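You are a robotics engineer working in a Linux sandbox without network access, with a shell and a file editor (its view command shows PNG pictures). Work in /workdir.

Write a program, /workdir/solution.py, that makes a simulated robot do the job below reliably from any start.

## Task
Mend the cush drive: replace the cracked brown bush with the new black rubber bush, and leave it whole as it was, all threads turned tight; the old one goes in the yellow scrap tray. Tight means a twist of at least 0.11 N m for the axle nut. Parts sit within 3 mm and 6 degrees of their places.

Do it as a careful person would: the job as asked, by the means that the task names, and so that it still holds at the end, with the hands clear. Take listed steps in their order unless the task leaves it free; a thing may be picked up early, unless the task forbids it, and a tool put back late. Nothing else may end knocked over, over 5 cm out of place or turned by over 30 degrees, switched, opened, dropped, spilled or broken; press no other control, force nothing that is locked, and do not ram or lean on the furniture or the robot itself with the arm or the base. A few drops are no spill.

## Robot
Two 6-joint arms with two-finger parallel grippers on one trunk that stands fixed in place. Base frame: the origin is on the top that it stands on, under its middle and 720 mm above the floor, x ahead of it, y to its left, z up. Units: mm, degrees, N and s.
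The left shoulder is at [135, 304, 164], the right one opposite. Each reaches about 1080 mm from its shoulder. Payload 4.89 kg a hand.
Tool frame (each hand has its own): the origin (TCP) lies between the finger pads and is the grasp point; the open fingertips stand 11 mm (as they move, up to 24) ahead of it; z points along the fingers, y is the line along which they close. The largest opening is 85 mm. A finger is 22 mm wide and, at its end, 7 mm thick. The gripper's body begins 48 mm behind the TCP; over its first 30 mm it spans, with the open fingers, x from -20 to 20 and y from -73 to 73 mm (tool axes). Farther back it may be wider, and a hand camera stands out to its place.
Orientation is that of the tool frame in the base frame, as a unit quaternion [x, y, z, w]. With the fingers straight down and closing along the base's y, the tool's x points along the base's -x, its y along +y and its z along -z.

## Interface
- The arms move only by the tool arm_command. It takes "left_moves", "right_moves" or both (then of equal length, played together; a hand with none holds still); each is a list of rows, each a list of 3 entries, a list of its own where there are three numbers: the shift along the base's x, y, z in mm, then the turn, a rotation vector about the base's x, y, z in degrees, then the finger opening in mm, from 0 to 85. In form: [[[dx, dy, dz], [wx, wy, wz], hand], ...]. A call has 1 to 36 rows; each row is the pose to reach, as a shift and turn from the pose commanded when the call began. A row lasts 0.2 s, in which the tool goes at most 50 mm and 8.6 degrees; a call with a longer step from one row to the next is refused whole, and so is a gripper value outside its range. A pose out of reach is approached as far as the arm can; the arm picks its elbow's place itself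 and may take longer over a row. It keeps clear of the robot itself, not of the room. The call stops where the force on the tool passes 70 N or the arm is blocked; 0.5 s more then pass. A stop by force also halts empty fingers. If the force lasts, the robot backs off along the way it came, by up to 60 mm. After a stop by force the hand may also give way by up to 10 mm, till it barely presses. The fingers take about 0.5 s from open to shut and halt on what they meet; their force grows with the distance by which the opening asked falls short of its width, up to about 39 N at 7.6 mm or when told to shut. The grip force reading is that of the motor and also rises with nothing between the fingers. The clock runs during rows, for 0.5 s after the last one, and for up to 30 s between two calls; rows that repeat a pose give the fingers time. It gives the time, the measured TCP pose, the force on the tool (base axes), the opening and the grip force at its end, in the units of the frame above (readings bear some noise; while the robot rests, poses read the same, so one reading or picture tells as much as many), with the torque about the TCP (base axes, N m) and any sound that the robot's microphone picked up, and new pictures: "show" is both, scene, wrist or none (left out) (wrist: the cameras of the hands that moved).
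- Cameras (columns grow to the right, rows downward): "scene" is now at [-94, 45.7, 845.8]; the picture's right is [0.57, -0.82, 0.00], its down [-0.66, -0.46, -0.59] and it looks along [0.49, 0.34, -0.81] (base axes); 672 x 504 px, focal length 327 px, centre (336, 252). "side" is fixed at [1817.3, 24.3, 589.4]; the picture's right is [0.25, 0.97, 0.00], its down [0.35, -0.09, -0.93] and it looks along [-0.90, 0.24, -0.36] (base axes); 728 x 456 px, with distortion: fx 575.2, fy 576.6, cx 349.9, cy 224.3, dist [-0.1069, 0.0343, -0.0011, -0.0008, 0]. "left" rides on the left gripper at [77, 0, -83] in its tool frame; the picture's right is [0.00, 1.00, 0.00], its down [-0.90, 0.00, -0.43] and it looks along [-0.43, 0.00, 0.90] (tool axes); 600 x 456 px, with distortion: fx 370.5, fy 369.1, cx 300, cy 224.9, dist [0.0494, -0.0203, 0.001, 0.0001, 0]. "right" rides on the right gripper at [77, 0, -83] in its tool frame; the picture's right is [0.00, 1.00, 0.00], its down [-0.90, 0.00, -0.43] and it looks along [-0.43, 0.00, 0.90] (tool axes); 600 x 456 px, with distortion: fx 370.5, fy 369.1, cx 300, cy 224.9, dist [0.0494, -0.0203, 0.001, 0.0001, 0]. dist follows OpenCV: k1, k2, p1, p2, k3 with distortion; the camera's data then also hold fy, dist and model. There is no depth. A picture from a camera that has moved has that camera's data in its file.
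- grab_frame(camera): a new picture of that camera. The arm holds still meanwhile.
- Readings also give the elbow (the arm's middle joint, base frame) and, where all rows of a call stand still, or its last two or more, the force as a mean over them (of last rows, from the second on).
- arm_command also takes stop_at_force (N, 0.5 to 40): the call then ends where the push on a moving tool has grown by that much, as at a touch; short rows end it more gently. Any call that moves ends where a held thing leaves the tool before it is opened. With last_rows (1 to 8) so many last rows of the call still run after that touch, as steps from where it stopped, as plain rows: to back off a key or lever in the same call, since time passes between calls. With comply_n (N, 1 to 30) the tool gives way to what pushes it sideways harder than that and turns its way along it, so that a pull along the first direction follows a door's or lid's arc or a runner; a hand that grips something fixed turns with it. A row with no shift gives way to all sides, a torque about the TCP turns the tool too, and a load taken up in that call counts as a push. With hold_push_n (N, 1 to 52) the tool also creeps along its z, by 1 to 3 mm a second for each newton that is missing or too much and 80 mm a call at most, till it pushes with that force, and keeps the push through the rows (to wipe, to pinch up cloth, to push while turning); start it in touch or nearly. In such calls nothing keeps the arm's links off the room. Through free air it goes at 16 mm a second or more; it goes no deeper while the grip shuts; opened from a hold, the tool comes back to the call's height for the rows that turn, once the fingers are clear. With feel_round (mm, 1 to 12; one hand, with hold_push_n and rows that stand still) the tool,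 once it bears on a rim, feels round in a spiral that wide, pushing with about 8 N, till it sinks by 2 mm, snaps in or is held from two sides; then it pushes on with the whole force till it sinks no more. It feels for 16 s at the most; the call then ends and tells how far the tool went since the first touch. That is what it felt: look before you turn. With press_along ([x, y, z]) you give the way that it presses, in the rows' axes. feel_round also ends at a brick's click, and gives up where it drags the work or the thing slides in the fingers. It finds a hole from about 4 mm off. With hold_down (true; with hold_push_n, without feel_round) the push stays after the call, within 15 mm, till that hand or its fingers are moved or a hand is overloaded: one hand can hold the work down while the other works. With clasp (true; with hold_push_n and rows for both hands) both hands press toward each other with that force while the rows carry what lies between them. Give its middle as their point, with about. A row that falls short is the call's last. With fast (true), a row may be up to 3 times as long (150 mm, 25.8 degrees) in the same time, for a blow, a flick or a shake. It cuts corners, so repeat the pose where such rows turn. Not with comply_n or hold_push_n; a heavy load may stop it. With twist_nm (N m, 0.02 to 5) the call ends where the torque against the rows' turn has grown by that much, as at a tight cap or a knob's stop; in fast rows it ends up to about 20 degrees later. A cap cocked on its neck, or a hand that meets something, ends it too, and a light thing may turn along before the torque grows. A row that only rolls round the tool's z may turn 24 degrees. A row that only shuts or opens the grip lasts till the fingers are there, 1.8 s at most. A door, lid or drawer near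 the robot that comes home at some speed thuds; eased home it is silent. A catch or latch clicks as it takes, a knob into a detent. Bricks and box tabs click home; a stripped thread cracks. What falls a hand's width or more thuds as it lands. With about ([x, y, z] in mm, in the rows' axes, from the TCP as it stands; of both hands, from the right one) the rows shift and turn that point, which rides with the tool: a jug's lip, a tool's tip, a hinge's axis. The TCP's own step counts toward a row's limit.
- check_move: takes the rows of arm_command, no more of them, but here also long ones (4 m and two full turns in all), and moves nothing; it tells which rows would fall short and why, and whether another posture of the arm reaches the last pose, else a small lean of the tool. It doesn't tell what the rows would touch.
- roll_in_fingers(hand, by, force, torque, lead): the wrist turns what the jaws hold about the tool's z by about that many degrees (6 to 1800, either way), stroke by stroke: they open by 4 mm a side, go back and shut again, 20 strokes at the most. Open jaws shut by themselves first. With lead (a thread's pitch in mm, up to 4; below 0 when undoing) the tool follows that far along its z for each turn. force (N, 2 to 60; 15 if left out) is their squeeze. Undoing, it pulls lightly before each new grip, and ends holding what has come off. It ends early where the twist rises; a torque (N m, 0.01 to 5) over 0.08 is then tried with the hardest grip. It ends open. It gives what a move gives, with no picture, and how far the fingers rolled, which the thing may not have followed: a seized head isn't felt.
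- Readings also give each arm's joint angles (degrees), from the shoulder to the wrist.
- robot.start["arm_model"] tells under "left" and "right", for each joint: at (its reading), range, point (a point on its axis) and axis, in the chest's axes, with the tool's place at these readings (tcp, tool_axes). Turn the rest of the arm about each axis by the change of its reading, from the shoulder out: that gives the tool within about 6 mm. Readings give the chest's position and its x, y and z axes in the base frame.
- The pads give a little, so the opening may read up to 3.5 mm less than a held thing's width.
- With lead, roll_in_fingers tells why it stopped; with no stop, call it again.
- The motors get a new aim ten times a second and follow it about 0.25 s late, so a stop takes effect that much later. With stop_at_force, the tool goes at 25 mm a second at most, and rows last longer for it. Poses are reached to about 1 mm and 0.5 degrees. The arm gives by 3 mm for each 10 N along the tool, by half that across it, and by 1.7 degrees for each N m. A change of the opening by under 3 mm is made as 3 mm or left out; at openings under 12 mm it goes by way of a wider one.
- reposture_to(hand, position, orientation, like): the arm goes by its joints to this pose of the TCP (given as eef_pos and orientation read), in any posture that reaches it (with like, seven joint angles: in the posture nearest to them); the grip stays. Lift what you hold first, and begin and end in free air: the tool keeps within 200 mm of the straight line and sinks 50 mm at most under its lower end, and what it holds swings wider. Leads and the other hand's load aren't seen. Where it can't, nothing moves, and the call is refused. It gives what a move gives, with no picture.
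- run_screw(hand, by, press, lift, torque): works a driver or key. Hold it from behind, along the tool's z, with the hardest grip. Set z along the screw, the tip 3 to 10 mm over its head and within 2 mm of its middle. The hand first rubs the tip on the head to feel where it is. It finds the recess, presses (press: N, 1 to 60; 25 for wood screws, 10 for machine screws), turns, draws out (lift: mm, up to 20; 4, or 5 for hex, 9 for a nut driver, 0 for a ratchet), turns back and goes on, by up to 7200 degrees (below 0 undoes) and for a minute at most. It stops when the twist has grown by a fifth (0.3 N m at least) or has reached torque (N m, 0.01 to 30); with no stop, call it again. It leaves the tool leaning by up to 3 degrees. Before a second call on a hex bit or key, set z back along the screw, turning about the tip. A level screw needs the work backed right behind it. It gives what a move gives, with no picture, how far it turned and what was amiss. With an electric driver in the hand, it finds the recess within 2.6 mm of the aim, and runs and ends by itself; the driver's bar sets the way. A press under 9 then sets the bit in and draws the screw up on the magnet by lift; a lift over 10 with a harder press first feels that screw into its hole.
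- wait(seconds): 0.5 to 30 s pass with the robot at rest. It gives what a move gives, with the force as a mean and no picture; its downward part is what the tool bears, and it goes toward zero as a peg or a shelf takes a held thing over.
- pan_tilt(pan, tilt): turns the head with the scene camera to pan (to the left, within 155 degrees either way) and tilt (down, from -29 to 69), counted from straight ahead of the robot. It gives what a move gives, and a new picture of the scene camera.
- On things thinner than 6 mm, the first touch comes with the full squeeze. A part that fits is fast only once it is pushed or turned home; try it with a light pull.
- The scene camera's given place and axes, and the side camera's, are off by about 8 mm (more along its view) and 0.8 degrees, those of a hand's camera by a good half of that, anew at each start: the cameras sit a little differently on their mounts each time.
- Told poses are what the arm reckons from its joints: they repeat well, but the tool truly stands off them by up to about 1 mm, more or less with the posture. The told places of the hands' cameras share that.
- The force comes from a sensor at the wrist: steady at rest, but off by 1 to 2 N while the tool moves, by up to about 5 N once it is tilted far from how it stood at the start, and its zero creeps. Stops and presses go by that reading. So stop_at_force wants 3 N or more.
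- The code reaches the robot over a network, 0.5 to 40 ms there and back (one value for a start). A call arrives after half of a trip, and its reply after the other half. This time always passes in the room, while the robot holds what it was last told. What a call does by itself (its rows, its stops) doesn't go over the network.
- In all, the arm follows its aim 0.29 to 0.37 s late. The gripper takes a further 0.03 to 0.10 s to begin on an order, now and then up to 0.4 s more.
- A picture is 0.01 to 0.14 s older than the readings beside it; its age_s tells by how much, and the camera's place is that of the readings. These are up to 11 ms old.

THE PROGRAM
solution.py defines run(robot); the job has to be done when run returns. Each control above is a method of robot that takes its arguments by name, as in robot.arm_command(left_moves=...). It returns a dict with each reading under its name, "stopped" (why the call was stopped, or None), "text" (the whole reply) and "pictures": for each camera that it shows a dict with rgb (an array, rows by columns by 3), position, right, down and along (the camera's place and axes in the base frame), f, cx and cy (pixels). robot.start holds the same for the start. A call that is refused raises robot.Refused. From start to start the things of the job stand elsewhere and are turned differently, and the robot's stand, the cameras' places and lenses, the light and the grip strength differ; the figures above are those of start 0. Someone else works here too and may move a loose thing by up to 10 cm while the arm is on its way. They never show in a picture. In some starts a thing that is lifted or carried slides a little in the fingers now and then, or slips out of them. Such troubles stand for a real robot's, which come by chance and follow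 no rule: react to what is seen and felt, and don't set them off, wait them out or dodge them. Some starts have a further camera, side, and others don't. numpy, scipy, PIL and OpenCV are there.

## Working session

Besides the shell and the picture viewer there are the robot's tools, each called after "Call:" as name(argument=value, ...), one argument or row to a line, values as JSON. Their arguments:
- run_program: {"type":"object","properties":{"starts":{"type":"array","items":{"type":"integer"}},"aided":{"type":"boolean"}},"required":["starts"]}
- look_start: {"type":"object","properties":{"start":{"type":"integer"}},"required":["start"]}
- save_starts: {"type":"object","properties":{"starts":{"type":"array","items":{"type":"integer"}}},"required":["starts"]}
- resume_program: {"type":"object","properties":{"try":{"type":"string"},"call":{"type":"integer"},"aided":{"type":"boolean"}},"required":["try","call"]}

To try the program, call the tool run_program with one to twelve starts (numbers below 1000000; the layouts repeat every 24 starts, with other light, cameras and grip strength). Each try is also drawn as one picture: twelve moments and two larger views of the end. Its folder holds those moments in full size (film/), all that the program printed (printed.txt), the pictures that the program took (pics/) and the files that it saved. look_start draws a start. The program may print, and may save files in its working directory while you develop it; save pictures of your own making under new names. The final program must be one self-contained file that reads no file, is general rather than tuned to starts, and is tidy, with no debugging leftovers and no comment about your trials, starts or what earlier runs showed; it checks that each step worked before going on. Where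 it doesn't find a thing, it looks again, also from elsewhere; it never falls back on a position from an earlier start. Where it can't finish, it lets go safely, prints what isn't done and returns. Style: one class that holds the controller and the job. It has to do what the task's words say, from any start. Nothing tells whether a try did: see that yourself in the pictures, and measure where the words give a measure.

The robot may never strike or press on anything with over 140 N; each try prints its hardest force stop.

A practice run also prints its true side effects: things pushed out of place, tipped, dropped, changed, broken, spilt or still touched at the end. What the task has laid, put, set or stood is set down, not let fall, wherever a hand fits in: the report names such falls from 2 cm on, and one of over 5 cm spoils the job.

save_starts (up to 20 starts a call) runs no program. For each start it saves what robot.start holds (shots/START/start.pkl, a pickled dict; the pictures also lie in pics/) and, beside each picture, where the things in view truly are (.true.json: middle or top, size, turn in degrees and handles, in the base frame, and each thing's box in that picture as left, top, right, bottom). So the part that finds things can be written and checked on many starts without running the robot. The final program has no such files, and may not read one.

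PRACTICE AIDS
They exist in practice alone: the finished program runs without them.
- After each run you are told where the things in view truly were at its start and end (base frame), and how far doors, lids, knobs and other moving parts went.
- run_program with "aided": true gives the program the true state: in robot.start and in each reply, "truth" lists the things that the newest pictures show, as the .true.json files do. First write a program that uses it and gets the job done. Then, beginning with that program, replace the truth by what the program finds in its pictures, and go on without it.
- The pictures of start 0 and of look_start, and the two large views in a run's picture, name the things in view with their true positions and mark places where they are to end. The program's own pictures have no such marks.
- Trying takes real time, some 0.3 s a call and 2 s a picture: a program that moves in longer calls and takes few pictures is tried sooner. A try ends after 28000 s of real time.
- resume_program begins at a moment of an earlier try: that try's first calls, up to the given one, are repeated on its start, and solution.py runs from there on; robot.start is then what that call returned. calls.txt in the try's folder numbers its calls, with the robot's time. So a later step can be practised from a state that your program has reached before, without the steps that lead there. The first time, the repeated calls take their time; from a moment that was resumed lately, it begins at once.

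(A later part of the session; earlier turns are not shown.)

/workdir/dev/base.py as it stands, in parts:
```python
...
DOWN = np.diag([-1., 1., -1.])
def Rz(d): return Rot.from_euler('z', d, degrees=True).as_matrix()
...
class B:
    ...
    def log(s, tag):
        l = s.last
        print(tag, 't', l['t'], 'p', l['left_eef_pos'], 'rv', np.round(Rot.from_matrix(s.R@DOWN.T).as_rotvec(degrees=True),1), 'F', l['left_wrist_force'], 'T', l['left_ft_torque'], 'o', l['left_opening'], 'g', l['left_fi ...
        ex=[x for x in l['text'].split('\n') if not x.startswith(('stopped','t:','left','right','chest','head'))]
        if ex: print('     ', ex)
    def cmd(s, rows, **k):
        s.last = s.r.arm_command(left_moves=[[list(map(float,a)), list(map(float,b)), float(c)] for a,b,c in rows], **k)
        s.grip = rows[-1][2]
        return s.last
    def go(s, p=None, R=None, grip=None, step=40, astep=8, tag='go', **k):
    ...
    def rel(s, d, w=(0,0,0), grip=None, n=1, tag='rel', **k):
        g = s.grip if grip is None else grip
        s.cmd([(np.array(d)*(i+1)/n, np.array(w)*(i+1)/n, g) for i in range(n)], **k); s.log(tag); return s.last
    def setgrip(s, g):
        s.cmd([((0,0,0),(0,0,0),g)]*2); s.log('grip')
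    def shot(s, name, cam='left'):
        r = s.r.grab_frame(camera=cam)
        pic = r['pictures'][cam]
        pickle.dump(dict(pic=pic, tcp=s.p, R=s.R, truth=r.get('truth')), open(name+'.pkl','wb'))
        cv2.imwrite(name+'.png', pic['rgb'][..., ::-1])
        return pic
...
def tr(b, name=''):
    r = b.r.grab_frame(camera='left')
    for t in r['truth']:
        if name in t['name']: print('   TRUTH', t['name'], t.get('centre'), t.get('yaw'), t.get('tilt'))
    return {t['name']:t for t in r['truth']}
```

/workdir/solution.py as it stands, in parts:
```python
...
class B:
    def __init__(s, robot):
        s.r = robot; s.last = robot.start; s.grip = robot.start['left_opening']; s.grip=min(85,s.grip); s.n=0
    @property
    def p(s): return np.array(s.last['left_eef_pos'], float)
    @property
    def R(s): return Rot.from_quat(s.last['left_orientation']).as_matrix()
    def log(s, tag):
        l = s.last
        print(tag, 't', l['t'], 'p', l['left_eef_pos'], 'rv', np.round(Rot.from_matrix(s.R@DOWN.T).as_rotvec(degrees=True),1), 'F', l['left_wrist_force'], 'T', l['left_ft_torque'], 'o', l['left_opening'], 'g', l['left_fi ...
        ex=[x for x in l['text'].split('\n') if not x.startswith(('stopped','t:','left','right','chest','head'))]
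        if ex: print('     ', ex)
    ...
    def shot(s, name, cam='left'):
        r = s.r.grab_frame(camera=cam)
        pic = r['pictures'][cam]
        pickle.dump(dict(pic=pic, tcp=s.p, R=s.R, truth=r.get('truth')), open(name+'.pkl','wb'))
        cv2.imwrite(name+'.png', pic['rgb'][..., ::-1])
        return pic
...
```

View /workdir/tmp/a.png

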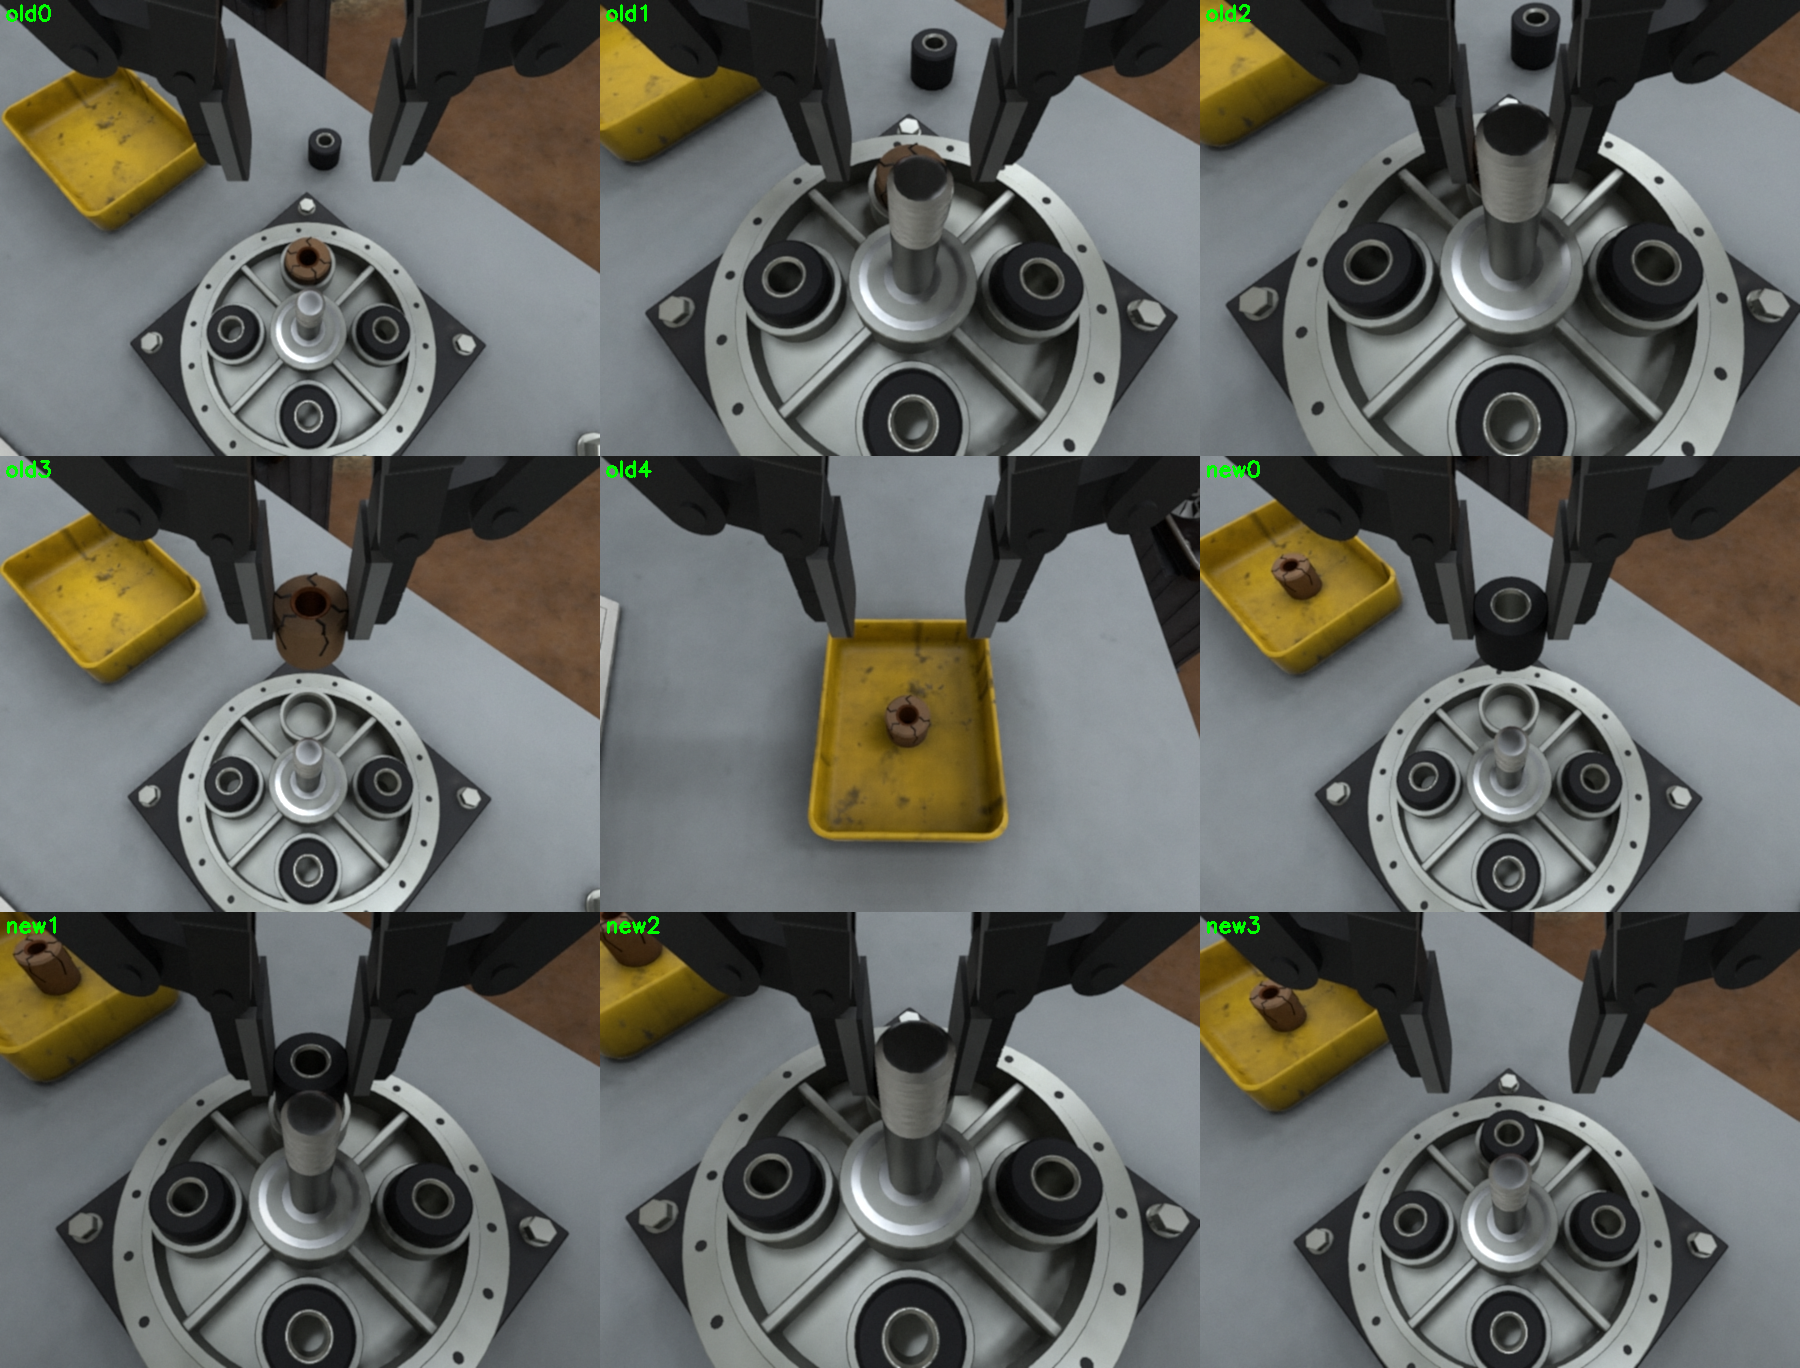

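```bash
cd /workdir; cat > dev/e6.py <<'EOF'
def run(robot):
    b = B(robot); b.grip=56
    b.go([728,347,170], Rz(-45)@DOWN)
    b.go([410,370,170], DOWN)
    b.go([410,370,49], DOWN)
    b.setgrip(25)
    b.go([410,370,170], DOWN)
    b.go([700,375,170], DOWN)
    b.go([700,375,158], DOWN)
    b.rel([0,0,-72], n=36, stop_at_force=8, tag='ins')
    b.rel([0,0,-3], n=3, tag='push'); tr(b,'carrier')
    b.setgrip(56)
    b.rel([0,0,70], n=4); b.shot('c1'); tr(b,'carrier')
    for name,xy,zg,op,cl,zs in [('spacer',[540,440],26,38,13,103),('washer',[541,369],25,46,22,114),('nut',[541,300],28.5,34,8,130.5)]:
        b.go([xy[0],xy[1],160], DOWN, grip=op)
        b.go([xy[0],xy[1],zg], DOWN)
        b.setgrip(cl)
        b.go([xy[0],xy[1],160], DOWN)
        b.go([700,375,160], DOWN)
        b.go([700,375,143], DOWN)
        b.rel([0,0,zs-143-3], n=20, stop_at_force=5, tag='ins'); tr(b,name)
        if name=='nut': break
        b.setgrip(op)
        b.go([700,375,160], DOWN); tr(b,name)
    b.shot('n1')
EOF
cat dev/base.py dev/e6.py > solution.py
```

```text
(no output)
```

Call:
resume_program(
  try="007_start0",
  call=217,
  aided=true,
)

```text
start 0: the program ran to its end; ended at 336 s after 45 calls; force stops 0; side effects: cd nut is still touched; picture: runs/008_start0/film.png
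truly, at the start (base frame, mm): sprocket carrier middle [700.0, 375.0, 59.0], turned 0.0 degrees; wheel spacer middle [700.0, 375.0, 83.0], turned 0.0 degrees; thick axle washer middle [700.0, 375.0, 93.0], turned 0.0 degrees; black rubber bush middle [795.0, 260.0, 12.0], turned 150.0 degrees; axle nut middle [700.0, 375.0, 102.0], turned 0.0 degrees; cracked brown bush middle [728.0, 347.0, 44.0], turned 0.0 degrees; scrap top [920.0, 375.0, 4.0], turned 0.0 degrees
truly, at the end (base frame, mm): sprocket carrier middle [700.0, 375.0, 59.0], turned 0.0 degrees; wheel spacer middle [700.0, 375.0, 83.0], turned -1.0 degrees; thick axle washer middle [700.0, 375.0, 93.0], turned -1.0 degrees; black rubber bush middle [728.0, 403.0, 44.0], turned 0.0 degrees; black rubber bush middle [672.0, 403.0, 44.0], turned 0.0 degrees; black rubber bush middle [672.0, 347.0, 44.0], turned 0.0 degrees; black rubber bush middle [728.0, 347.0, 44.0], turned 106.0 degrees; axle nut middle [700.0, 375.0, 110.0], turned -90.0 degrees; cracked brown bush middle [920.0, 375.0, 16.0], turned 45.0 degrees; scrap top [920.0, 375.0, 4.0], turned 0.0 degrees; yellow scrap tray middle [920.0, 375.0, 15.0], turned 0.0 degrees; leaflet middle [789.0, 634.0, 133.0], turned 12.0 degrees
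d): the force on the tool changed
   TRUTH wheel spacer [700.0, 375.0, 83.0] -1.0 0
grip t 307.8 p [699.7, 375.7, 103.8] rv [ 0.  -0.2  0. ] F [-0.1, -0.6, 0.0] T [0.08, -0.02, 0.01] o 38.0 g 0.0 stop 
go t 308.8 p [700.0, 374.9, 160.2] rv [-0.3  0.2  0. ] F [0.3, -0.4, -1.0] T [0.05, 0.05, -0.01] o 38.0 g 0.0 stop 
   TRUTH wheel spacer [700.0, 375.0, 83.0] -1.0 0
go t 310.4 p [541.1, 369.3, 160.1] rv [0.1 0.1 0. ] F [0.3, -0.4, -0.3] T [0.04, 0.04, 0.01] o 46.0 g 0.1 stop 
go t 311.9 p [541.5, 368.8, 24.5] rv [-0.1 -0.1 -0.1] F [0.1, -0.2, 0.2] T [0.02, 0.0, 0.01] o 46.0 g 0.0 stop 
grip t 313.1 p [541.5, 368.8, 24.6] rv [-0.1 -0.1 -0.1] F [0.4, -0.1, 0.7] T [0.0, -0.01, 0.0] o 31.9 g 34.8 stop 
go t 314.7 p [540.7, 368.6, 160.9] rv [ 0.5 -0.1 -0.1] F [0.1, -0.3, -0.7] T [0.04, -0.01, -0.01] o 31.9 g 34.2 stop 
go t 316.2 p [700.5, 375.3, 158.8] rv [-0.2  0.3 -0.1] F [0.0, -0.1, -0.4] T [0.01, -0.01, 0.01] o 31.9 g 34.3 stop 
go t 317.1 p [699.4, 374.9, 143.5] rv [ 0.1 -0.1 -0.1] F [0.3, -0.6, -0.4] T [0.08, 0.02, 0.0] o 31.9 g 34.3 stop 
ins t 321.9 p [700.4, 375.0, 114.2] rv [ 0.  -0.1 -0.1] F [0.7, -0.7, 0.7] T [0.04, -0.03, 0.02] o 31.9 g 34.4 stop stopped in row 20 (left hand): the force on the tool changed
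   TRUTH thick axle washer [700.0, 375.0, 93.0] -1.0 0
grip t 323.1 p [700.4, 375.0, 114.2] rv [ 0.  -0.1 -0.1] F [-0.2, -0.1, 0.4] T [0.01, -0.03, 0.01] o 45.6 g 0.1 stop 
go t 324.2 p [699.0, 375.2, 159.8] rv [ 0.  -0.2  0.5] F [0.1, -0.1, -0.7] T [0.02, -0.01, -0.01] o 45.6 g 0.0 stop 
   TRUTH thick axle washer [700.0, 375.0, 93.0] -1.0 0
go t 325.8 p [540.5, 299.6, 159.7] rv [ 0.1 -0.3  0. ] F [0.4, 0.3, 0.3] T [-0.03, 0.05, -0.01] o 33.6 g 0.1 stop 
go t 327.3 p [541.8, 299.9, 28.9] rv [-0.2  0.3  0. ] F [0.4, -0.5, 0.2] T [0.08, 0.02, 0.02] o 33.6 g 0.0 stop 
grip t 328.5 p [541.7, 299.9, 28.8] rv [-0.2  0.3  0. ] F [0.0, -0.5, 0.3] T [0.08, -0.02, 0.0] o 16.8 g 33.1 stop 
go t 330.1 p [540.8, 300.0, 160.1] rv [0.2 0.3 0. ] F [0.0, -0.4, -0.6] T [0.05, -0.01, -0.02] o 16.8 g 34.0 stop 
go t 331.7 p [700.7, 375.3, 159.5] rv [-0.2  0.1 -0.1] F [0.1, -0.1, -0.3] T [0.0, -0.01, -0.01] o 16.8 g 33.7 stop 
go t 332.5 p [699.4, 375.5, 143.5] rv [ 0.1 -0.3 -0.1] F [-0.4, -0.3, -0.1] T [0.04, -0.07, 0.01] o 16.8 g 33.7 stop 
ins t 336.2 p [700.1, 374.8, 132.8] rv [ 0.1 -0.3 -0.1] F [1.1, -0.8, -0.5] T [-0.02, -0.02, 0.01] o 16.8 g 33.6 stop stopped in row 16 (left hand): the force on the tool changed
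   TRUTH axle nut [700.0, 375.0, 110.0] -90.0 0
```

```bash
cd /workdir; d=$(ls -d runs/* | tail -1); echo $d; cut -c1-200 $d/printed.txt; tail -1 $d/calls.txt
```

```text
runs/008_start0
go t 271.2 p [727.8, 347.2, 170.4] rv [ -0.4  -0.1 -45.2] F [0.4, -0.2, -0.6] T [0.02, 0.06, -0.02] o 56.5 g 0.1 stop 
go t 273.4 p [409.9, 369.7, 169.1] rv [ 0.3 -0.1  0.1] F [0.3, -0.4, -0.1] T [0.06, 0.03, 0.0] o 56.5 g 0.0 stop 
go t 274.8 p [410.2, 370.7, 49.7] rv [-0.3  0.2  0. ] F [-0.1, -0.3, 0.3] T [0.04, -0.02, 0.01] o 56.5 g 0.0 stop 
grip t 276.1 p [409.9, 370.6, 49.4] rv [-0.3  0.2  0. ] F [-1.1, -0.5, 1.8] T [0.21, 0.11, 0.03] o 44.1 g 38.2 stop 
go t 277.5 p [409.4, 369.7, 170.5] rv [0.5 0.1 0. ] F [-0.2, -0.3, -6.0] T [0.04, -0.04, -0.01] o 44.1 g 39.0 stop 
go t 279.7 p [701.4, 374.8, 169.7] rv [-0.2  0.1  0. ] F [-0.5, -0.3, -6.2] T [0.03, -0.09, 0.01] o 44.1 g 39.0 stop 
go t 280.6 p [699.6, 375.1, 158.0] rv [-0.2  0.   0. ] F [0.3, -0.4, -5.5] T [0.04, 0.03, 0.01] o 44.1 g 39.0 stop 
ins t 288.5 p [699.7, 374.8, 90.9] rv [-0.2  0.   0. ] F [0.1, -0.5, -5.1] T [0.04, -0.03, 0.0] o 44.1 g 38.6 stop stopped in row 36 (left hand): the force on the tool changed
push t 289.7 p [699.8, 374.9, 90.8] rv [-0.2  0.   0. ] F [-1.5, -0.1, 4.4] T [0.11, 0.07, 0.0] o 44.1 g 38.8 stop 
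   TRUTH sprocket carrier [700.0, 375.0, 59.0] 0.0 0
grip t 291.8 p [699.7, 374.8, 90.8] rv [-0.2  0.   0. ] F [0.0, -0.5, 0.3] T [0.07, -0.01, 0.0] o 56.5 g 0.1 stop 
rel t 293.3 p [699.3, 374.9, 158.3] rv [-0.2  0.   0. ] F [0.3, -0.6, -0.7] T [0.09, 0.02, -0.02] o 56.5 g 0.0 stop 
   TRUTH sprocket carrier [700.0, 375.0, 59.0] 0.0 0
go t 295.0 p [539.7, 440.8, 159.1] rv [-0.1 -0.6  0. ] F [0.1, -0.1, -0.2] T [0.02, 0.0, -0.01] o 38.4 g 0.1 stop 
go t 296.4 p [540.7, 439.6, 26.0] rv [0.1 0.3 0. ] F [0.2, -0.5, 0.1] T [0.06, 0.02, 0.02] o 38.4 g 0.0 stop 
grip t 297.7 p [540.7, 439.5, 26.5] rv [0.1 0.2 0. ] F [0.5, -0.5, 0.5] T [0.07, 0.05, 0.0] o 22.9 g 35.9 stop 
go t 299.2 p [539.7, 439.9, 160.0] rv [0.1 0.2 0. ] F [-0.1, -0.6, -0.9] T [0.08, -0.03, -0.01] o 22.9 g 35.1 stop 
go t 301.0 p [700.1, 374.6, 159.9] rv [ 0.1 -0.1  0. ] F [-0.3, -0.3, -0.5] T [0.02, -0.05, 0.0] o 22.9 g 35.7 stop 
go t 301.9 p [699.6, 375.1, 142.8] rv [0.1 0.  0. ] F [0.5, -0.3, -0.1] T [0.05, 0.05, 0.01] o 22.9 g 35.6 stop 
ins t 306.5 p [700.2, 374.9, 103.8] rv [ 0.  -0.2  0. ] F [0.4, -0.6, 0.1] T [0.04, 0.01, 0.01] o 22.9 g 35.5 stop stopped in row 20 (left hand): the force on the tool changed
   TRUTH wheel spacer [700.0, 375.0, 83.0] -1.0 0
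grip t 307.8 p [699.7, 375.7, 103.8] rv [ 0.  -0.2  0. ] F [-0.1, -0.6, 0.0] T [0.08, -0.02, 0.01] o 38.0 g 0.0 stop 
go t 308.8 p [700.0, 374.9, 160.2] rv [-0.3  0.2  0. ] F [0.3, -0.4, -1.0] T [0.05, 0.05, -0.01] o 38.0 g 0.0 stop 
   TRUTH wheel spacer [700.0, 375.0, 83.0] -1.0 0
go t 310.4 p [541.1, 369.3, 160.1] rv [0.1 0.1 0. ] F [0.3, -0.4, -0.3] T [0.04, 0.04, 0.01] o 46.0 g 0.1 stop 
go t 311.9 p [541.5, 368.8, 24.5] rv [-0.1 -0.1 -0.1] F [0.1, -0.2, 0.2] T [0.02, 0.0, 0.01] o 46.0 g 0.0 stop 
grip t 313.1 p [541.5, 368.8, 24.6] rv [-0.1 -0.1 -0.1] F [0.4, -0.1, 0.7] T [0.0, -0.01, 0.0] o 31.9 g 34.8 stop 
go t 314.7 p [540.7, 368.6, 160.9] rv [ 0.5 -0.1 -0.1] F [0.1, -0.3, -0.7] T [0.04, -0.01, -0.01] o 31.9 g 34.2 stop 
go t 316.2 p [700.5, 375.3, 158.8] rv [-0.2  0.3 -0.1] F [0.0, -0.1, -0.4] T [0.01, -0.01, 0.01] o 31.9 g 34.3 stop 
go t 317.1 p [699.4, 374.9, 143.5] rv [ 0.1 -0.1 -0.1] F [0.3, -0.6, -0.4] T [0.08, 0.02, 0.0] o 31.9 g 34.3 stop 
ins t 321.9 p [700.4, 375.0, 114.2] rv [ 0.  -0.1 -0.1] F [0.7, -0.7, 0.7] T [0.04, -0.03, 0.02] o 31.9 g 34.4 stop stopped in row 20 (left hand): the force on the tool changed
   TRUTH thick axle washer [700.0, 375.0, 93.0] -1.0 0
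grip t 323.1 p [700.4, 375.0, 114.2] rv [ 0.  -0.1 -0.1] F [-0.2, -0.1, 0.4] T [0.01, -0.03, 0.01] o 45.6 g 0.1 stop 
go t 324.2 p [699.0, 375.2, 159.8] rv [ 0.  -0.2  0.5] F [0.1, -0.1, -0.7] T [0.02, -0.01, -0.01] o 45.6 g 0.0 stop 
   TRUTH thick axle washer [700.0, 375.0, 93.0] -1.0 0
go t 325.8 p [540.5, 299.6, 159.7] rv [ 0.1 -0.3  0. ] F [0.4, 0.3, 0.3] T [-0.03, 0.05, -0.01] o 33.6 g 0.1 stop 
go t 327.3 p [541.8, 299.9, 28.9] rv [-0.2  0.3  0. ] F [0.4, -0.5, 0.2] T [0.08, 0.02, 0.02] o 33.6 g 0.0 stop 
grip t 328.5 p [541.7, 299.9, 28.8] rv [-0.2  0.3  0. ] F [0.0, -0.5, 0.3] T [0.08, -0.02, 0.0] o 16.8 g 33.1 stop 
go t 330.1 p [540.8, 300.0, 160.1] rv [0.2 0.3 0. ] F [0.0, -0.4, -0.6] T [0.05, -0.01, -0.02] o 16.8 g 34.0 stop 
go t 331.7 p [700.7, 375.3, 159.5] rv [-0.2  0.1 -0.1] F [0.1, -0.1, -0.3] T [0.0, -0.01, -0.01] o 16.8 g 33.7 stop 
go t 332.5 p [699.4, 375.5, 143.5] rv [ 0.1 -0.3 -0.1] F [-0.4, -0.3, -0.1] T [0.04, -0.07, 0.01] o 16.8 g 33.7 stop 
ins t 336.2 p [700.1, 374.8, 132.8] rv [ 0.1 -0.3 -0.1] F [1.1, -0.8, -0.5] T [-0.02, -0.02, 0.01] o 16.8 g 33.6 stop stopped in row 16 (left hand): the force on the tool changed
   TRUTH axle nut [700.0, 375.0, 110.0] -90.0 0
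262 336.3 s grab_frame
```

```bash
cd /workdir; cat > dev/e7.py <<'EOF'
def run(robot):
    b = B(robot); b.grip=8
    b.rel([0,0,-1],n=1,tag='press')
    b.cmd([((0,0,-0.5*(i+1)/6),(0,0,-20*(i+1)),8) for i in range(6)], twist_nm=0.15); b.log('turned'); tr(b,'nut')
    for k in range(12):
        b.setgrip(30)
        b.cmd([((0,0,0),(0,0,20*(i+1)),30) for i in range(12)])
        b.setgrip(8)
        b.cmd([((0,0,-1*(i+1)/12),(0,0,-20*(i+1)),8) for i in range(12)], twist_nm=0.15); b.log('turned')
        tr(b,'nut')
        if b.last['stopped']: break
    b.last=robot.wait(seconds=1); b.log('w')
    for k in range(25):
        b.rel([0,0,0],[0,0,-2],tag='more'); 
        if k%3==0: tr(b,'nut')
    b.shot('n1')
EOF
cat dev/base.py dev/e7.py > solution.py
```

```text
(no output)
```

Call:
resume_program(
  try="008_start0",
  call=262,
  aided=true,
)

```text
start 0: the program ran to its end; ended at 439 s after 84 calls; force stops 0; side effects: cd nut is still touched; picture: runs/009_start0/film.png
truly, at the start (base frame, mm): sprocket carrier middle [700.0, 375.0, 59.0], turned 0.0 degrees; wheel spacer middle [700.0, 375.0, 83.0], turned 0.0 degrees; thick axle washer middle [700.0, 375.0, 93.0], turned 0.0 degrees; black rubber bush middle [795.0, 260.0, 12.0], turned 150.0 degrees; axle nut middle [700.0, 375.0, 102.0], turned 0.0 degrees; cracked brown bush middle [728.0, 347.0, 44.0], turned 0.0 degrees; scrap top [920.0, 375.0, 4.0], turned 0.0 degrees
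truly, at the end (base frame, mm): sprocket carrier middle [700.0, 375.0, 59.0], turned 0.0 degrees; wheel spacer middle [700.0, 375.0, 83.0], turned -2.0 degrees; thick axle washer middle [700.0, 375.0, 93.0], turned -4.0 degrees; black rubber bush middle [728.0, 403.0, 44.0], turned 0.0 degrees; black rubber bush middle [672.0, 403.0, 44.0], turned 0.0 degrees; black rubber bush middle [672.0, 347.0, 44.0], turned 0.0 degrees; black rubber bush middle [728.0, 347.0, 44.0], turned 106.0 degrees; axle nut middle [700.0, 375.0, 102.0], turned -95.0 degrees; cracked brown bush middle [920.0, 375.0, 16.0], turned 45.0 degrees; scrap top [920.0, 375.0, 4.0], turned 0.0 degrees; yellow scrap tray middle [920.0, 375.0, 15.0], turned 0.0 degrees; leaflet middle [789.0, 634.0, 133.0], turned 12.0 degrees
00.0, 375.0, 102.0] -93.0 0
more t 424.5 p [699.9, 374.6, 122.9] rv [ -0.1  -0.5 -13.6] F [-0.3, 0.5, -0.3] T [-0.09, -0.02, 0.39] o 18.5 g 34.3 stop 
more t 425.3 p [699.9, 374.6, 122.9] rv [ -0.1  -0.5 -15.5] F [-0.5, -0.1, 0.5] T [-0.04, 0.04, 0.3] o 18.9 g 34.8 stop 
more t 426.2 p [699.9, 374.6, 122.9] rv [ -0.1  -0.5 -17.4] F [-0.1, 0.5, 0.2] T [-0.08, -0.03, 0.39] o 18.9 g 35.5 stop 
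   TRUTH axle nut [700.0, 375.0, 102.0] -93.0 0
more t 427.1 p [700.1, 374.5, 122.9] rv [ -0.1  -0.3 -19.6] F [-2.2, -1.6, 0.0] T [-0.03, 0.03, 0.3] o 18.9 g 36.3 stop 
more t 428.0 p [700.1, 374.5, 122.9] rv [ -0.2  -0.3 -21.4] F [0.3, -0.2, -0.4] T [-0.05, 0.04, 0.36] o 19.1 g 36.3 stop 
more t 428.8 p [700.1, 374.5, 122.9] rv [ -0.1  -0.5 -23.7] F [-0.4, 0.1, 0.1] T [-0.11, 0.05, 0.29] o 19.1 g 36.8 stop 
   TRUTH axle nut [700.0, 375.0, 102.0] -94.0 0
more t 429.7 p [700.0, 374.5, 122.9] rv [ -0.1  -0.3 -25.4] F [0.1, 0.1, -0.6] T [-0.02, -0.03, 0.3] o 19.1 g 37.6 stop 
more t 430.5 p [700.0, 374.5, 122.9] rv [ -0.1  -0.3 -27.7] F [0.4, 0.0, -0.4] T [0.05, -0.07, 0.26] o 19.1 g 38.1 stop 
more t 431.3 p [700.0, 374.5, 122.9] rv [ -0.1  -0.3 -29.5] F [0.2, 0.4, 0.0] T [-0.11, 0.03, 0.26] o 19.5 g 38.3 stop 
   TRUTH axle nut [700.0, 375.0, 102.0] -95.0 0
more t 432.2 p [700.0, 374.5, 122.9] rv [ -0.1  -0.3 -31.5] F [0.0, 0.6, -0.1] T [-0.08, 0.0, 0.25] o 19.5 g 38.8 stop 
more t 433.0 p [699.9, 374.6, 122.9] rv [ -0.1  -0.3 -33.8] F [0.7, 0.7, -0.2] T [-0.06, -0.01, 0.22] o 19.5 g 38.1 stop 
more t 433.9 p [700.2, 374.4, 122.8] rv [ -0.2  -0.2 -35.6] F [-2.6, -1.7, 0.0] T [-0.07, -0.06, 0.18] o 19.5 g 38.9 stop 
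   TRUTH axle nut [700.0, 375.0, 102.0] -95.0 0
more t 434.7 p [700.2, 374.4, 122.8] rv [ -0.2  -0.2 -37.6] F [-0.2, -0.3, -0.1] T [0.02, -0.02, 0.16] o 19.5 g 38.7 stop 
more t 435.5 p [700.1, 374.4, 122.8] rv [ -0.2  -0.2 -39.8] F [-0.4, 0.0, -0.1] T [-0.02, -0.04, 0.14] o 19.5 g 38.4 stop 
more t 436.4 p [700.1, 374.4, 122.9] rv [ -0.2  -0.2 -41.6] F [0.1, 0.5, -0.2] T [-0.1, 0.02, 0.14] o 19.5 g 37.6 stop 
   TRUTH axle nut [700.0, 375.0, 102.0] -95.0 0
more t 437.2 p [700.1, 374.4, 122.9] rv [ -0.1  -0.4 -43.7] F [0.5, 0.3, 0.0] T [-0.06, 0.11, 0.11] o 19.1 g 38.5 stop 
more t 438.1 p [700.0, 374.4, 122.9] rv [ -0.1  -0.2 -46.1] F [-0.4, 0.2, 0.1] T [-0.04, -0.03, 0.05] o 19.1 g 37.0 stop 
more t 438.9 p [700.0, 374.4, 122.9] rv [ -0.1  -0.2 -48.2] F [-0.1, 0.3, -0.2] T [0.0, 0.03, 0.0] o 19.1 g 36.1 stop 
   TRUTH axle nut [700.0, 375.0, 102.0] -95.0 0
```

```bash
cd /workdir; d=$(ls -d runs/* | tail -1); echo $d; cut -c1-200 $d/printed.txt | grep -v "^grip"; tail -1 $d/calls.txt
```

```text
runs/009_start0
press t 337.1 p [700.0, 374.8, 132.8] rv [ 0.  -0.3 -0.1] F [1.8, -2.8, 1.8] T [-0.04, -0.02, 0.01] o 16.8 g 33.9 stop 
turned t 338.9 p [699.7, 374.7, 132.3] rv [  -0.4   -0.6 -120. ] F [1.3, -3.1, 2.2] T [0.02, 0.02, 0.02] o 16.8 g 33.0 stop 
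   TRUTH axle nut [700.0, 375.0, 109.0] 150.0 0
turned t 347.5 p [699.7, 374.5, 130.4] rv [  -0.3   -0.6 -120.3] F [2.8, -2.5, -0.3] T [0.02, -0.03, 0.01] o 16.8 g 30.4 stop 
   TRUTH axle nut [700.0, 375.0, 109.0] -90.0 0
turned t 356.1 p [699.8, 374.8, 129.9] rv [  -0.6   -0.6 -120.3] F [1.8, -2.0, -0.1] T [-0.06, -0.02, 0.02] o 16.8 g 30.3 stop 
   TRUTH axle nut [700.0, 375.0, 108.0] 30.0 0
turned t 364.6 p [699.5, 374.1, 128.7] rv [  -0.6   -0.6 -120.3] F [2.7, -1.8, -0.2] T [0.0, 0.03, 0.02] o 16.8 g 29.7 stop 
   TRUTH axle nut [700.0, 375.0, 107.0] 150.0 0
turned t 373.2 p [699.4, 374.1, 127.5] rv [  -0.6   -0.6 -120.3] F [-0.6, -4.4, -0.2] T [0.01, -0.04, -0.01] o 16.8 g 29.9 stop 
   TRUTH axle nut [700.0, 375.0, 106.0] -90.0 0
turned t 382.2 p [699.4, 374.2, 126.6] rv [  -0.4   -0.6 -120.2] F [2.0, -2.5, -0.3] T [-0.04, -0.03, 0.01] o 16.8 g 30.1 stop 
   TRUTH axle nut [700.0, 375.0, 105.0] 30.0 0
turned t 390.9 p [699.4, 374.0, 125.4] rv [  -0.4   -0.6 -120.2] F [2.9, -2.4, -0.1] T [-0.01, 0.1, 0.02] o 16.8 g 29.8 stop 
   TRUTH axle nut [700.0, 375.0, 104.0] 150.0 0
turned t 399.5 p [699.4, 374.0, 125.3] rv [  -0.4   -0.6 -120.3] F [-0.4, -3.6, 3.0] T [-0.08, 0.0, 0.0] o 16.8 g 29.7 stop 
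   TRUTH axle nut [700.0, 375.0, 104.0] -90.0 0
turned t 408.5 p [699.3, 374.0, 123.7] rv [  -0.4   -0.6 -120.2] F [1.8, -2.2, -0.4] T [-0.05, 0.0, 0.02] o 16.8 g 30.2 stop 
   TRUTH axle nut [700.0, 375.0, 103.0] 30.0 0
turned t 416.1 p [700.0, 374.6, 123.0] rv [-0.1 -0.5  1.8] F [-0.2, 0.2, -0.1] T [-0.01, -0.01, -0.35] o 17.2 g 30.5 stop stopped in row 8 (left hand): the torque grew by the amount 
   TRUTH axle nut [700.0, 375.0, 102.0] -90.0 0
w t 417.7 p [700.1, 374.6, 123.0] rv [ 0.  -0.5  1.9] F [-1.5, 1.2, 0.6] T [-0.12, 0.07, -0.02] o 17.2 g 30.4 stop 
more t 418.6 p [700.1, 374.6, 123.0] rv [ 0.  -0.5  0.3] F [-0.1, 0.1, 0.0] T [-0.03, -0.01, 0.17] o 16.8 g 29.4 stop 
   TRUTH axle nut [700.0, 375.0, 102.0] -90.0 0
more t 419.4 p [700.1, 374.6, 123.0] rv [ 0.  -0.5 -1.5] F [0.8, 0.3, -0.2] T [-0.12, 0.08, 0.32] o 17.2 g 29.2 stop 
more t 420.3 p [700.1, 374.6, 123.0] rv [ 0.  -0.5 -3.7] F [0.1, -0.3, 0.6] T [-0.06, 0.11, 0.37] o 17.2 g 30.3 stop 
more t 421.1 p [700.1, 374.6, 123.0] rv [ 0.  -0.5 -5.4] F [1.0, 0.7, -0.1] T [-0.14, 0.01, 0.44] o 17.6 g 31.1 stop 
   TRUTH axle nut [700.0, 375.0, 102.0] -92.0 0
more t 422.0 p [700.1, 374.6, 122.9] rv [ 0.  -0.5 -7.3] F [-0.1, 0.3, 0.4] T [-0.22, 0.08, 0.33] o 17.6 g 31.7 stop 
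more t 422.8 p [700.0, 374.6, 122.9] rv [ 0.  -0.5 -9.4] F [0.0, 0.1, 0.2] T [-0.18, 0.08, 0.36] o 18.1 g 32.9 stop 
more t 423.6 p [700.0, 374.6, 122.9] rv [  0.   -0.5 -11.5] F [0.4, 0.5, -0.4] T [-0.19, 0.06, 0.39] o 18.5 g 32.9 stop 
   TRUTH axle nut [700.0, 375.0, 102.0] -93.0 0
more t 424.5 p [699.9, 374.6, 122.9] rv [ -0.1  -0.5 -13.6] F [-0.3, 0.5, -0.3] T [-0.09, -0.02, 0.39] o 18.5 g 34.3 stop 
more t 425.3 p [699.9, 374.6, 122.9] rv [ -0.1  -0.5 -15.5] F [-0.5, -0.1, 0.5] T [-0.04, 0.04, 0.3] o 18.9 g 34.8 stop 
more t 426.2 p [699.9, 374.6, 122.9] rv [ -0.1  -0.5 -17.4] F [-0.1, 0.5, 0.2] T [-0.08, -0.03, 0.39] o 18.9 g 35.5 stop 
   TRUTH axle nut [700.0, 375.0, 102.0] -93.0 0
more t 427.1 p [700.1, 374.5, 122.9] rv [ -0.1  -0.3 -19.6] F [-2.2, -1.6, 0.0] T [-0.03, 0.03, 0.3] o 18.9 g 36.3 stop 
more t 428.0 p [700.1, 374.5, 122.9] rv [ -0.2  -0.3 -21.4] F [0.3, -0.2, -0.4] T [-0.05, 0.04, 0.36] o 19.1 g 36.3 stop 
more t 428.8 p [700.1, 374.5, 122.9] rv [ -0.1  -0.5 -23.7] F [-0.4, 0.1, 0.1] T [-0.11, 0.05, 0.29] o 19.1 g 36.8 stop 
   TRUTH axle nut [700.0, 375.0, 102.0] -94.0 0
more t 429.7 p [700.0, 374.5, 122.9] rv [ -0.1  -0.3 -25.4] F [0.1, 0.1, -0.6] T [-0.02, -0.03, 0.3] o 19.1 g 37.6 stop 
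more t 430.5 p [700.0, 374.5, 122.9] rv [ -0.1  -0.3 -27.7] F [0.4, 0.0, -0.4] T [0.05, -0.07, 0.26] o 19.1 g 38.1 stop 
more t 431.3 p [700.0, 374.5, 122.9] rv [ -0.1  -0.3 -29.5] F [0.2, 0.4, 0.0] T [-0.11, 0.03, 0.26] o 19.5 g 38.3 stop 
   TRUTH axle nut [700.0, 375.0, 102.0] -95.0 0
more t 432.2 p [700.0, 374.5, 122.9] rv [ -0.1  -0.3 -31.5] F [0.0, 0.6, -0.1] T [-0.08, 0.0, 0.25] o 19.5 g 38.8 stop 
more t 433.0 p [699.9, 374.6, 122.9] rv [ -0.1  -0.3 -33.8] F [0.7, 0.7, -0.2] T [-0.06, -0.01, 0.22] o 19.5 g 38.1 stop 
more t 433.9 p [700.2, 374.4, 122.8] rv [ -0.2  -0.2 -35.6] F [-2.6, -1.7, 0.0] T [-0.07, -0.06, 0.18] o 19.5 g 38.9 stop 
   TRUTH axle nut [700.0, 375.0, 102.0] -95.0 0
more t 434.7 p [700.2, 374.4, 122.8] rv [ -0.2  -0.2 -37.6] F [-0.2, -0.3, -0.1] T [0.02, -0.02, 0.16] o 19.5 g 38.7 stop 
more t 435.5 p [700.1, 374.4, 122.8] rv [ -0.2  -0.2 -39.8] F [-0.4, 0.0, -0.1] T [-0.02, -0.04, 0.14] o 19.5 g 38.4 stop 
more t 436.4 p [700.1, 374.4, 122.9] rv [ -0.2  -0.2 -41.6] F [0.1, 0.5, -0.2] T [-0.1, 0.02, 0.14] o 19.5 g 37.6 stop 
   TRUTH axle nut [700.0, 375.0, 102.0] -95.0 0
more t 437.2 p [700.1, 374.4, 122.9] rv [ -0.1  -0.4 -43.7] F [0.5, 0.3, 0.0] T [-0.06, 0.11, 0.11] o 19.1 g 38.5 stop 
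more t 438.1 p [700.0, 374.4, 122.9] rv [ -0.1  -0.2 -46.1] F [-0.4, 0.2, 0.1] T [-0.04, -0.03, 0.05] o 19.1 g 37.0 stop 
more t 438.9 p [700.0, 374.4, 122.9] rv [ -0.1  -0.2 -48.2] F [-0.1, 0.3, -0.2] T [0.0, 0.03, 0.0] o 19.1 g 36.1 stop 
   TRUTH axle nut [700.0, 375.0, 102.0] -95.0 0
346 439.0 s grab_frame
```

```bash
cd /workdir; cat > dev/aided.py <<'EOF'
import numpy as np, cv2, pickle
from scipy.spatial.transform import Rotation as Rot
DOWN = np.diag([-1., 1., -1.])
def attitude(yaw, pitch=0.):
    return Rot.from_euler('ZY', [yaw, pitch], degrees=True).as_matrix() @ DOWN
class Lost(Exception): pass
class J:
    def __init__(s, robot):
        s.r = robot; s.last = robot.start; s.opening = 85.
        s.aim = s.p; s.aim_rot = s.R
        s.yaw = np.degrees(np.arctan2(-s.R[1,0], -s.R[0,0])); s.pitch = 0.; s.n = 0; s.T = {}; s.held=None
        s.upd(robot.start)
    def upd(s, r):
        for t in r.get('truth') or []:
            n = t['name']
            if n == 'black rubber bush' and 'hub' in s.T and t['centre'][2]==44 and abs(np.hypot(*(np.array(t['centre'][:2])-s.T['hub']))-40)<2 and np.hypot(*(np.array(t['centre'][:2])-s.T.get('seat',np.zeros(2))))>5: continue
            s.T[n] = t
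    @property
    def p(s): return np.array(s.last['left_eef_pos'], float)
    @property
    def R(s): return Rot.from_quat(s.last['left_orientation']).as_matrix()
    def log(s, tag):
        l = s.last
        ex=[x for x in l['text'].split('\n') if not x.startswith(('stopped','t:','left','right','chest','head'))]
        print(tag, 't', l['t'], 'p', l['left_eef_pos'], 'e', np.round(s.p-s.aim,1), np.round(Rot.from_matrix(s.R@s.aim_rot.T).as_rotvec(degrees=True),1), 'F', l['left_wrist_force'], 'T', l['left_ft_torque'], 'o', l['left_opening'], 'g', l['left_finger_force'], l['stopped'] or '', ex or '')
    def play(s, poses, opening, tag, **k):
        for i in range(0, len(poses), 36):
            chunk = poses[i:i+36]
            rows = [[(p-s.aim).tolist(), Rot.from_matrix(attitude(y,q)@s.aim_rot.T).as_rotvec(degrees=True).tolist(), float(opening)] for p,y,q in chunk]
            start = s.aim.copy(); y0=s.yaw
            s.last = s.r.arm_command(left_moves=rows, **k)
            s.opening = opening
            p,s.yaw,s.pitch = chunk[-1]
            if s.last['stopped'] or 'hold_push_n' in k:
                ym = np.degrees(np.arctan2(s.R[0,1]*-1, s.R[1,1]))
                ys = np.array([y0]+[c[1] for c in chunk]); j=np.argmin(np.abs((ys-ym+180)%360-180))
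                s.yaw = ys[j] + (ym-ys[j]+180)%360-180
                if np.abs(p-start)[:2].max()<1.5 and 'feel_round' not in k: s.aim = np.array([p[0],p[1],s.p[2]])
                else: s.aim = s.p
                s.aim_rot = attitude(s.yaw, s.pitch)
                s.log(tag); return False
            s.aim = p.copy(); s.aim_rot = attitude(s.yaw, s.pitch)
            s.log(tag)
            if np.abs(s.last['left_wrist_force'][:2]).max()<2 and -7.5<s.last['left_wrist_force'][2]<1.5:
                s.aim += 0.15*(s.p-s.aim)
                s.aim_rot = Rot.from_rotvec(0.15*Rot.from_matrix(s.R@s.aim_rot.T).as_rotvec()).as_matrix()@s.aim_rot
        return True
    def go(s, *points, yaw=None, pitch=0., opening=None, step=40., turn=7.5, tag='go', **k):
        opening = s.opening if opening is None else opening
        yaw = s.yaw if yaw is None else yaw
        poses=[]; at=s.aim; y,q=s.yaw,s.pitch
        pts=[np.array(p,float) for p in points] or [s.aim.copy()]
        lens=[np.hypot(*(b-a)[:2]) for a,b in zip([at]+pts,pts)]
        turn_at=int(np.argmax(lens))
        for j,p in enumerate(pts):
            y1,q1 = (yaw,pitch) if j>=turn_at else (y,q)
            n=int(max(1,np.ceil(np.linalg.norm(p-at)/step),np.ceil(np.hypot(y1-y,q1-q)/turn)))
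            poses += [(at+(p-at)*i/n, y+(y1-y)*i/n, q+(q1-q)*i/n) for i in range(1,n+1)]
            at,y,q=p,y1,q1
        return s.play(poses, opening, tag, **k)
    def jaws(s, o): return s.play([(s.aim.copy(), s.yaw, s.pitch)], o, 'jaws')
    def shot(s, name):
        r = s.r.grab_frame(camera='left'); s.upd(r)
        pic = r['pictures']['left']; s.n += 1
        pickle.dump(dict(pic=pic, tcp=s.p, R=s.R, truth=r.get('truth'), opening=s.last['left_opening']), open('%02d_%s.pkl'%(s.n,name),'wb'))
        if s.held:
            t=s.T[s.held]; print('   HELD', s.held, np.round(s.R.T@(np.array(t['centre'])-s.p),1), 'yaw', t['yaw'], 'tilt', t['tilt'], t['centre'])
    def over(s, xy, z, yaw=None, opening=None, safe=165):
        h=max(safe,z,s.aim[2]) if np.hypot(*(np.array(xy)-s.aim[:2]))>20 else max(z,s.aim[2])
        ok=s.go([*s.aim[:2],h],[*xy,h],[*xy,z],yaw=yaw,opening=opening,tag='over')
        if s.held and s.last['left_opening']<s.width-3: s.shot('lost'); raise Lost(s.held)
        return ok
    def pick(s, name, z, yaw, op, width):
        for i in range(3):
            c=np.array(s.T[name]['centre'],float)
            s.over(c[:2], max(z+55, 95), yaw, op); s.shot('hover_'+name.split()[-1])
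            if np.hypot(*(np.array(s.T[name]['centre'])-c)[:2])<2: break
            print('   MOVED', name, c, s.T[name])
        s.go([*c[:2], z], step=15)
        s.jaws(width-10); s.held=name; s.width=width
        s.shot('grip_'+name.split()[-1])
    def lift(s, dz, step=8):
        s.go(s.aim+[0,0,dz], step=step, tag='lift')
        if s.last['left_opening']<s.width-3: s.shot('lost'); raise Lost(s.held)
    def put(s, xy, z, op, yaw=None):
        s.over(xy, z+8, yaw); s.shot('carried_'+s.held.split()[-1])
        s.go([*xy, z-6], step=4, stop_at_force=4, tag='set')
        s.jaws(op); s.held=None
    def fit(s, xy, z, z_above, op, yaw=None, force=5):
        s.over(xy, z_above, yaw); s.shot('above_'+s.held.split()[-1])
        s.go([*xy, z-4], step=5, stop_at_force=force, tag='fit')
        if s.p[2]>z+2.5:
            s.play([(s.aim.copy(),s.yaw,0.)]*2, s.opening, 'feel', hold_push_n=10, feel_round=5)
            s.go([*s.aim[:2], z-4], step=5, stop_at_force=force, tag='fit')
            if s.p[2]>z+2.5: s.shot('stuck'); raise Lost('stuck '+s.held)
        if op: s.jaws(op); s.held=None
    def job(s):
        s.go([*s.aim[:2],400],[430,380,400],yaw=0); s.shot('survey0')
        s.go([720,380,400]); s.shot('survey1')
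        H=np.array(s.T['sprocket carrier']['centre'][:2]); s.T['hub']=H
        for yaw in [120,0,-120]:
            s.go([*H,185],yaw=yaw); s.shot('cal%d'%yaw)
        bush=np.array(s.T['black rubber bush']['centre'][:2])
        taken=[(bush,40),(H,125)]
        spots={}
        for name,r,pref in [('sprocket carrier',85,(440,370)),('axle nut',35,(570,300)),('thick axle washer',35,(570,350)),('wheel spacer',35,(570,400))]:
            c=[np.array([x,y],float) for x in range(350,800,10) for y in range(int(H[1])-150+int(r),int(H[1])+105-int(r),10)]
            c=[q for q in c if all(np.linalg.norm(q-o)>r+ro for o,ro in taken)]
            if not c: c=[np.array([340,H[1]+50.]),np.array([340,H[1]-70.]),np.array([560,H[1]+50.])]; c=[max(c,key=lambda q:np.linalg.norm(q-bush))]
            spots[name]=min(c,key=lambda q:np.linalg.norm(q-pref)); taken.append((spots[name],r))
        print(spots)
        s.go([*H,150],yaw=-150,opening=30); s.go([*H,124],step=10)
        for k in range(10):
            z=124+1.25*k
            s.jaws(8); s.go([*H,z+1.25],yaw=150,turn=22,tag='undo')
            if k>=5:
                s.go([*H,z+4],step=2,tag='pull')
                if s.last['left_wrist_force'][2]>-2.5: break
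                s.go([*H,z+1.25])
            s.jaws(28); s.go(yaw=-150,turn=22)
        s.held='axle nut'; s.width=17; s.shot('grip_nut'); s.lift(20)
        s.put(spots['axle nut'],28.5,34,yaw=30)
        s.pick('thick axle washer',114,0,46,32); s.lift(35); s.put(spots['thick axle washer'],25,46)
        s.pick('wheel spacer',103,0,38,23); s.lift(45); s.put(spots['wheel spacer'],26,38)
        s.pick('sprocket carrier',89.5,0,56,44); s.lift(75); s.put(spots['sprocket carrier'],48.5,56)
        s.over(H,170,0,40); s.shot('hub')
        seat=np.array(s.T['cracked brown bush']['centre'][:2]); d=seat-H; seat=H+40*d/np.linalg.norm(d); s.T['seat']=seat
        yaw=np.degrees(np.arctan2(d[1],d[0])); print('seat',seat-H)
        s.pick('cracked brown bush',71.5,yaw,40,26); s.lift(20,3)
        s.put(s.T['scrap']['top'][:2],43.5,38,yaw=0)
        s.go(s.aim+[0,0,90]); s.shot('tray')
        b=np.array(s.T['black rubber bush']['centre'][:2]); d=b-H
        by = 90 if (np.linalg.norm(d)<130 and d[0]>60) else 0
        s.pick('black rubber bush',39.5,by,42,26); s.lift(20)
        s.fit(seat,72,95,None,yaw=yaw)
        for i in range(10):
            s.go(s.aim+[0,0,-1.5],tag='press')
            if 'snap' in s.last['text'] or s.last['left_wrist_force'][2]>45: break
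        s.jaws(40); s.held=None; s.aim=s.p
        s.over(H,170,0,40); s.shot('hub2')
        s.pick('sprocket carrier',48.5,s.T['sprocket carrier']['yaw'],56,44); s.lift(20); s.fit(H,89.5,162,56,yaw=0,force=8)
        s.pick('wheel spacer',26,0,38,23); s.lift(20); s.fit(H,103,143,38)
        s.pick('thick axle washer',25,0,46,32); s.lift(20); s.fit(H,114,142,46)
        ny=(s.T['axle nut']['yaw']+30+30)%60-30
        s.pick('axle nut',28.5,ny,34,17); s.lift(20); s.fit(H,132.5,145,None,yaw=150)
        z=s.p[2]-0.7
        for k in range(10):
            ok=s.go([*H,z-1.25],yaw=-150,turn=22,twist_nm=0.15,tag='screw'); z-=1.25
            if not ok: break
            s.jaws(28); s.go(yaw=150,turn=22); s.jaws(8)
        for i in range(6):
            s.go(yaw=s.yaw-1.5,tag='snug')
            if s.last['left_ft_torque'][2]>0.25: break
        s.jaws(30); s.held=None
        s.go([*H,185]); s.shot('end')
def run(robot):
    j=J(robot)
    try: j.job()
    except Lost as e:
        print('LOST',e); j.held=None
        j.r.wait(seconds=2); j.go([*j.aim[:2],260],opening=85); j.shot('after')
        print(j.T)
EOF
cp dev/aided.py solution.py
```

```text
(no output)
```

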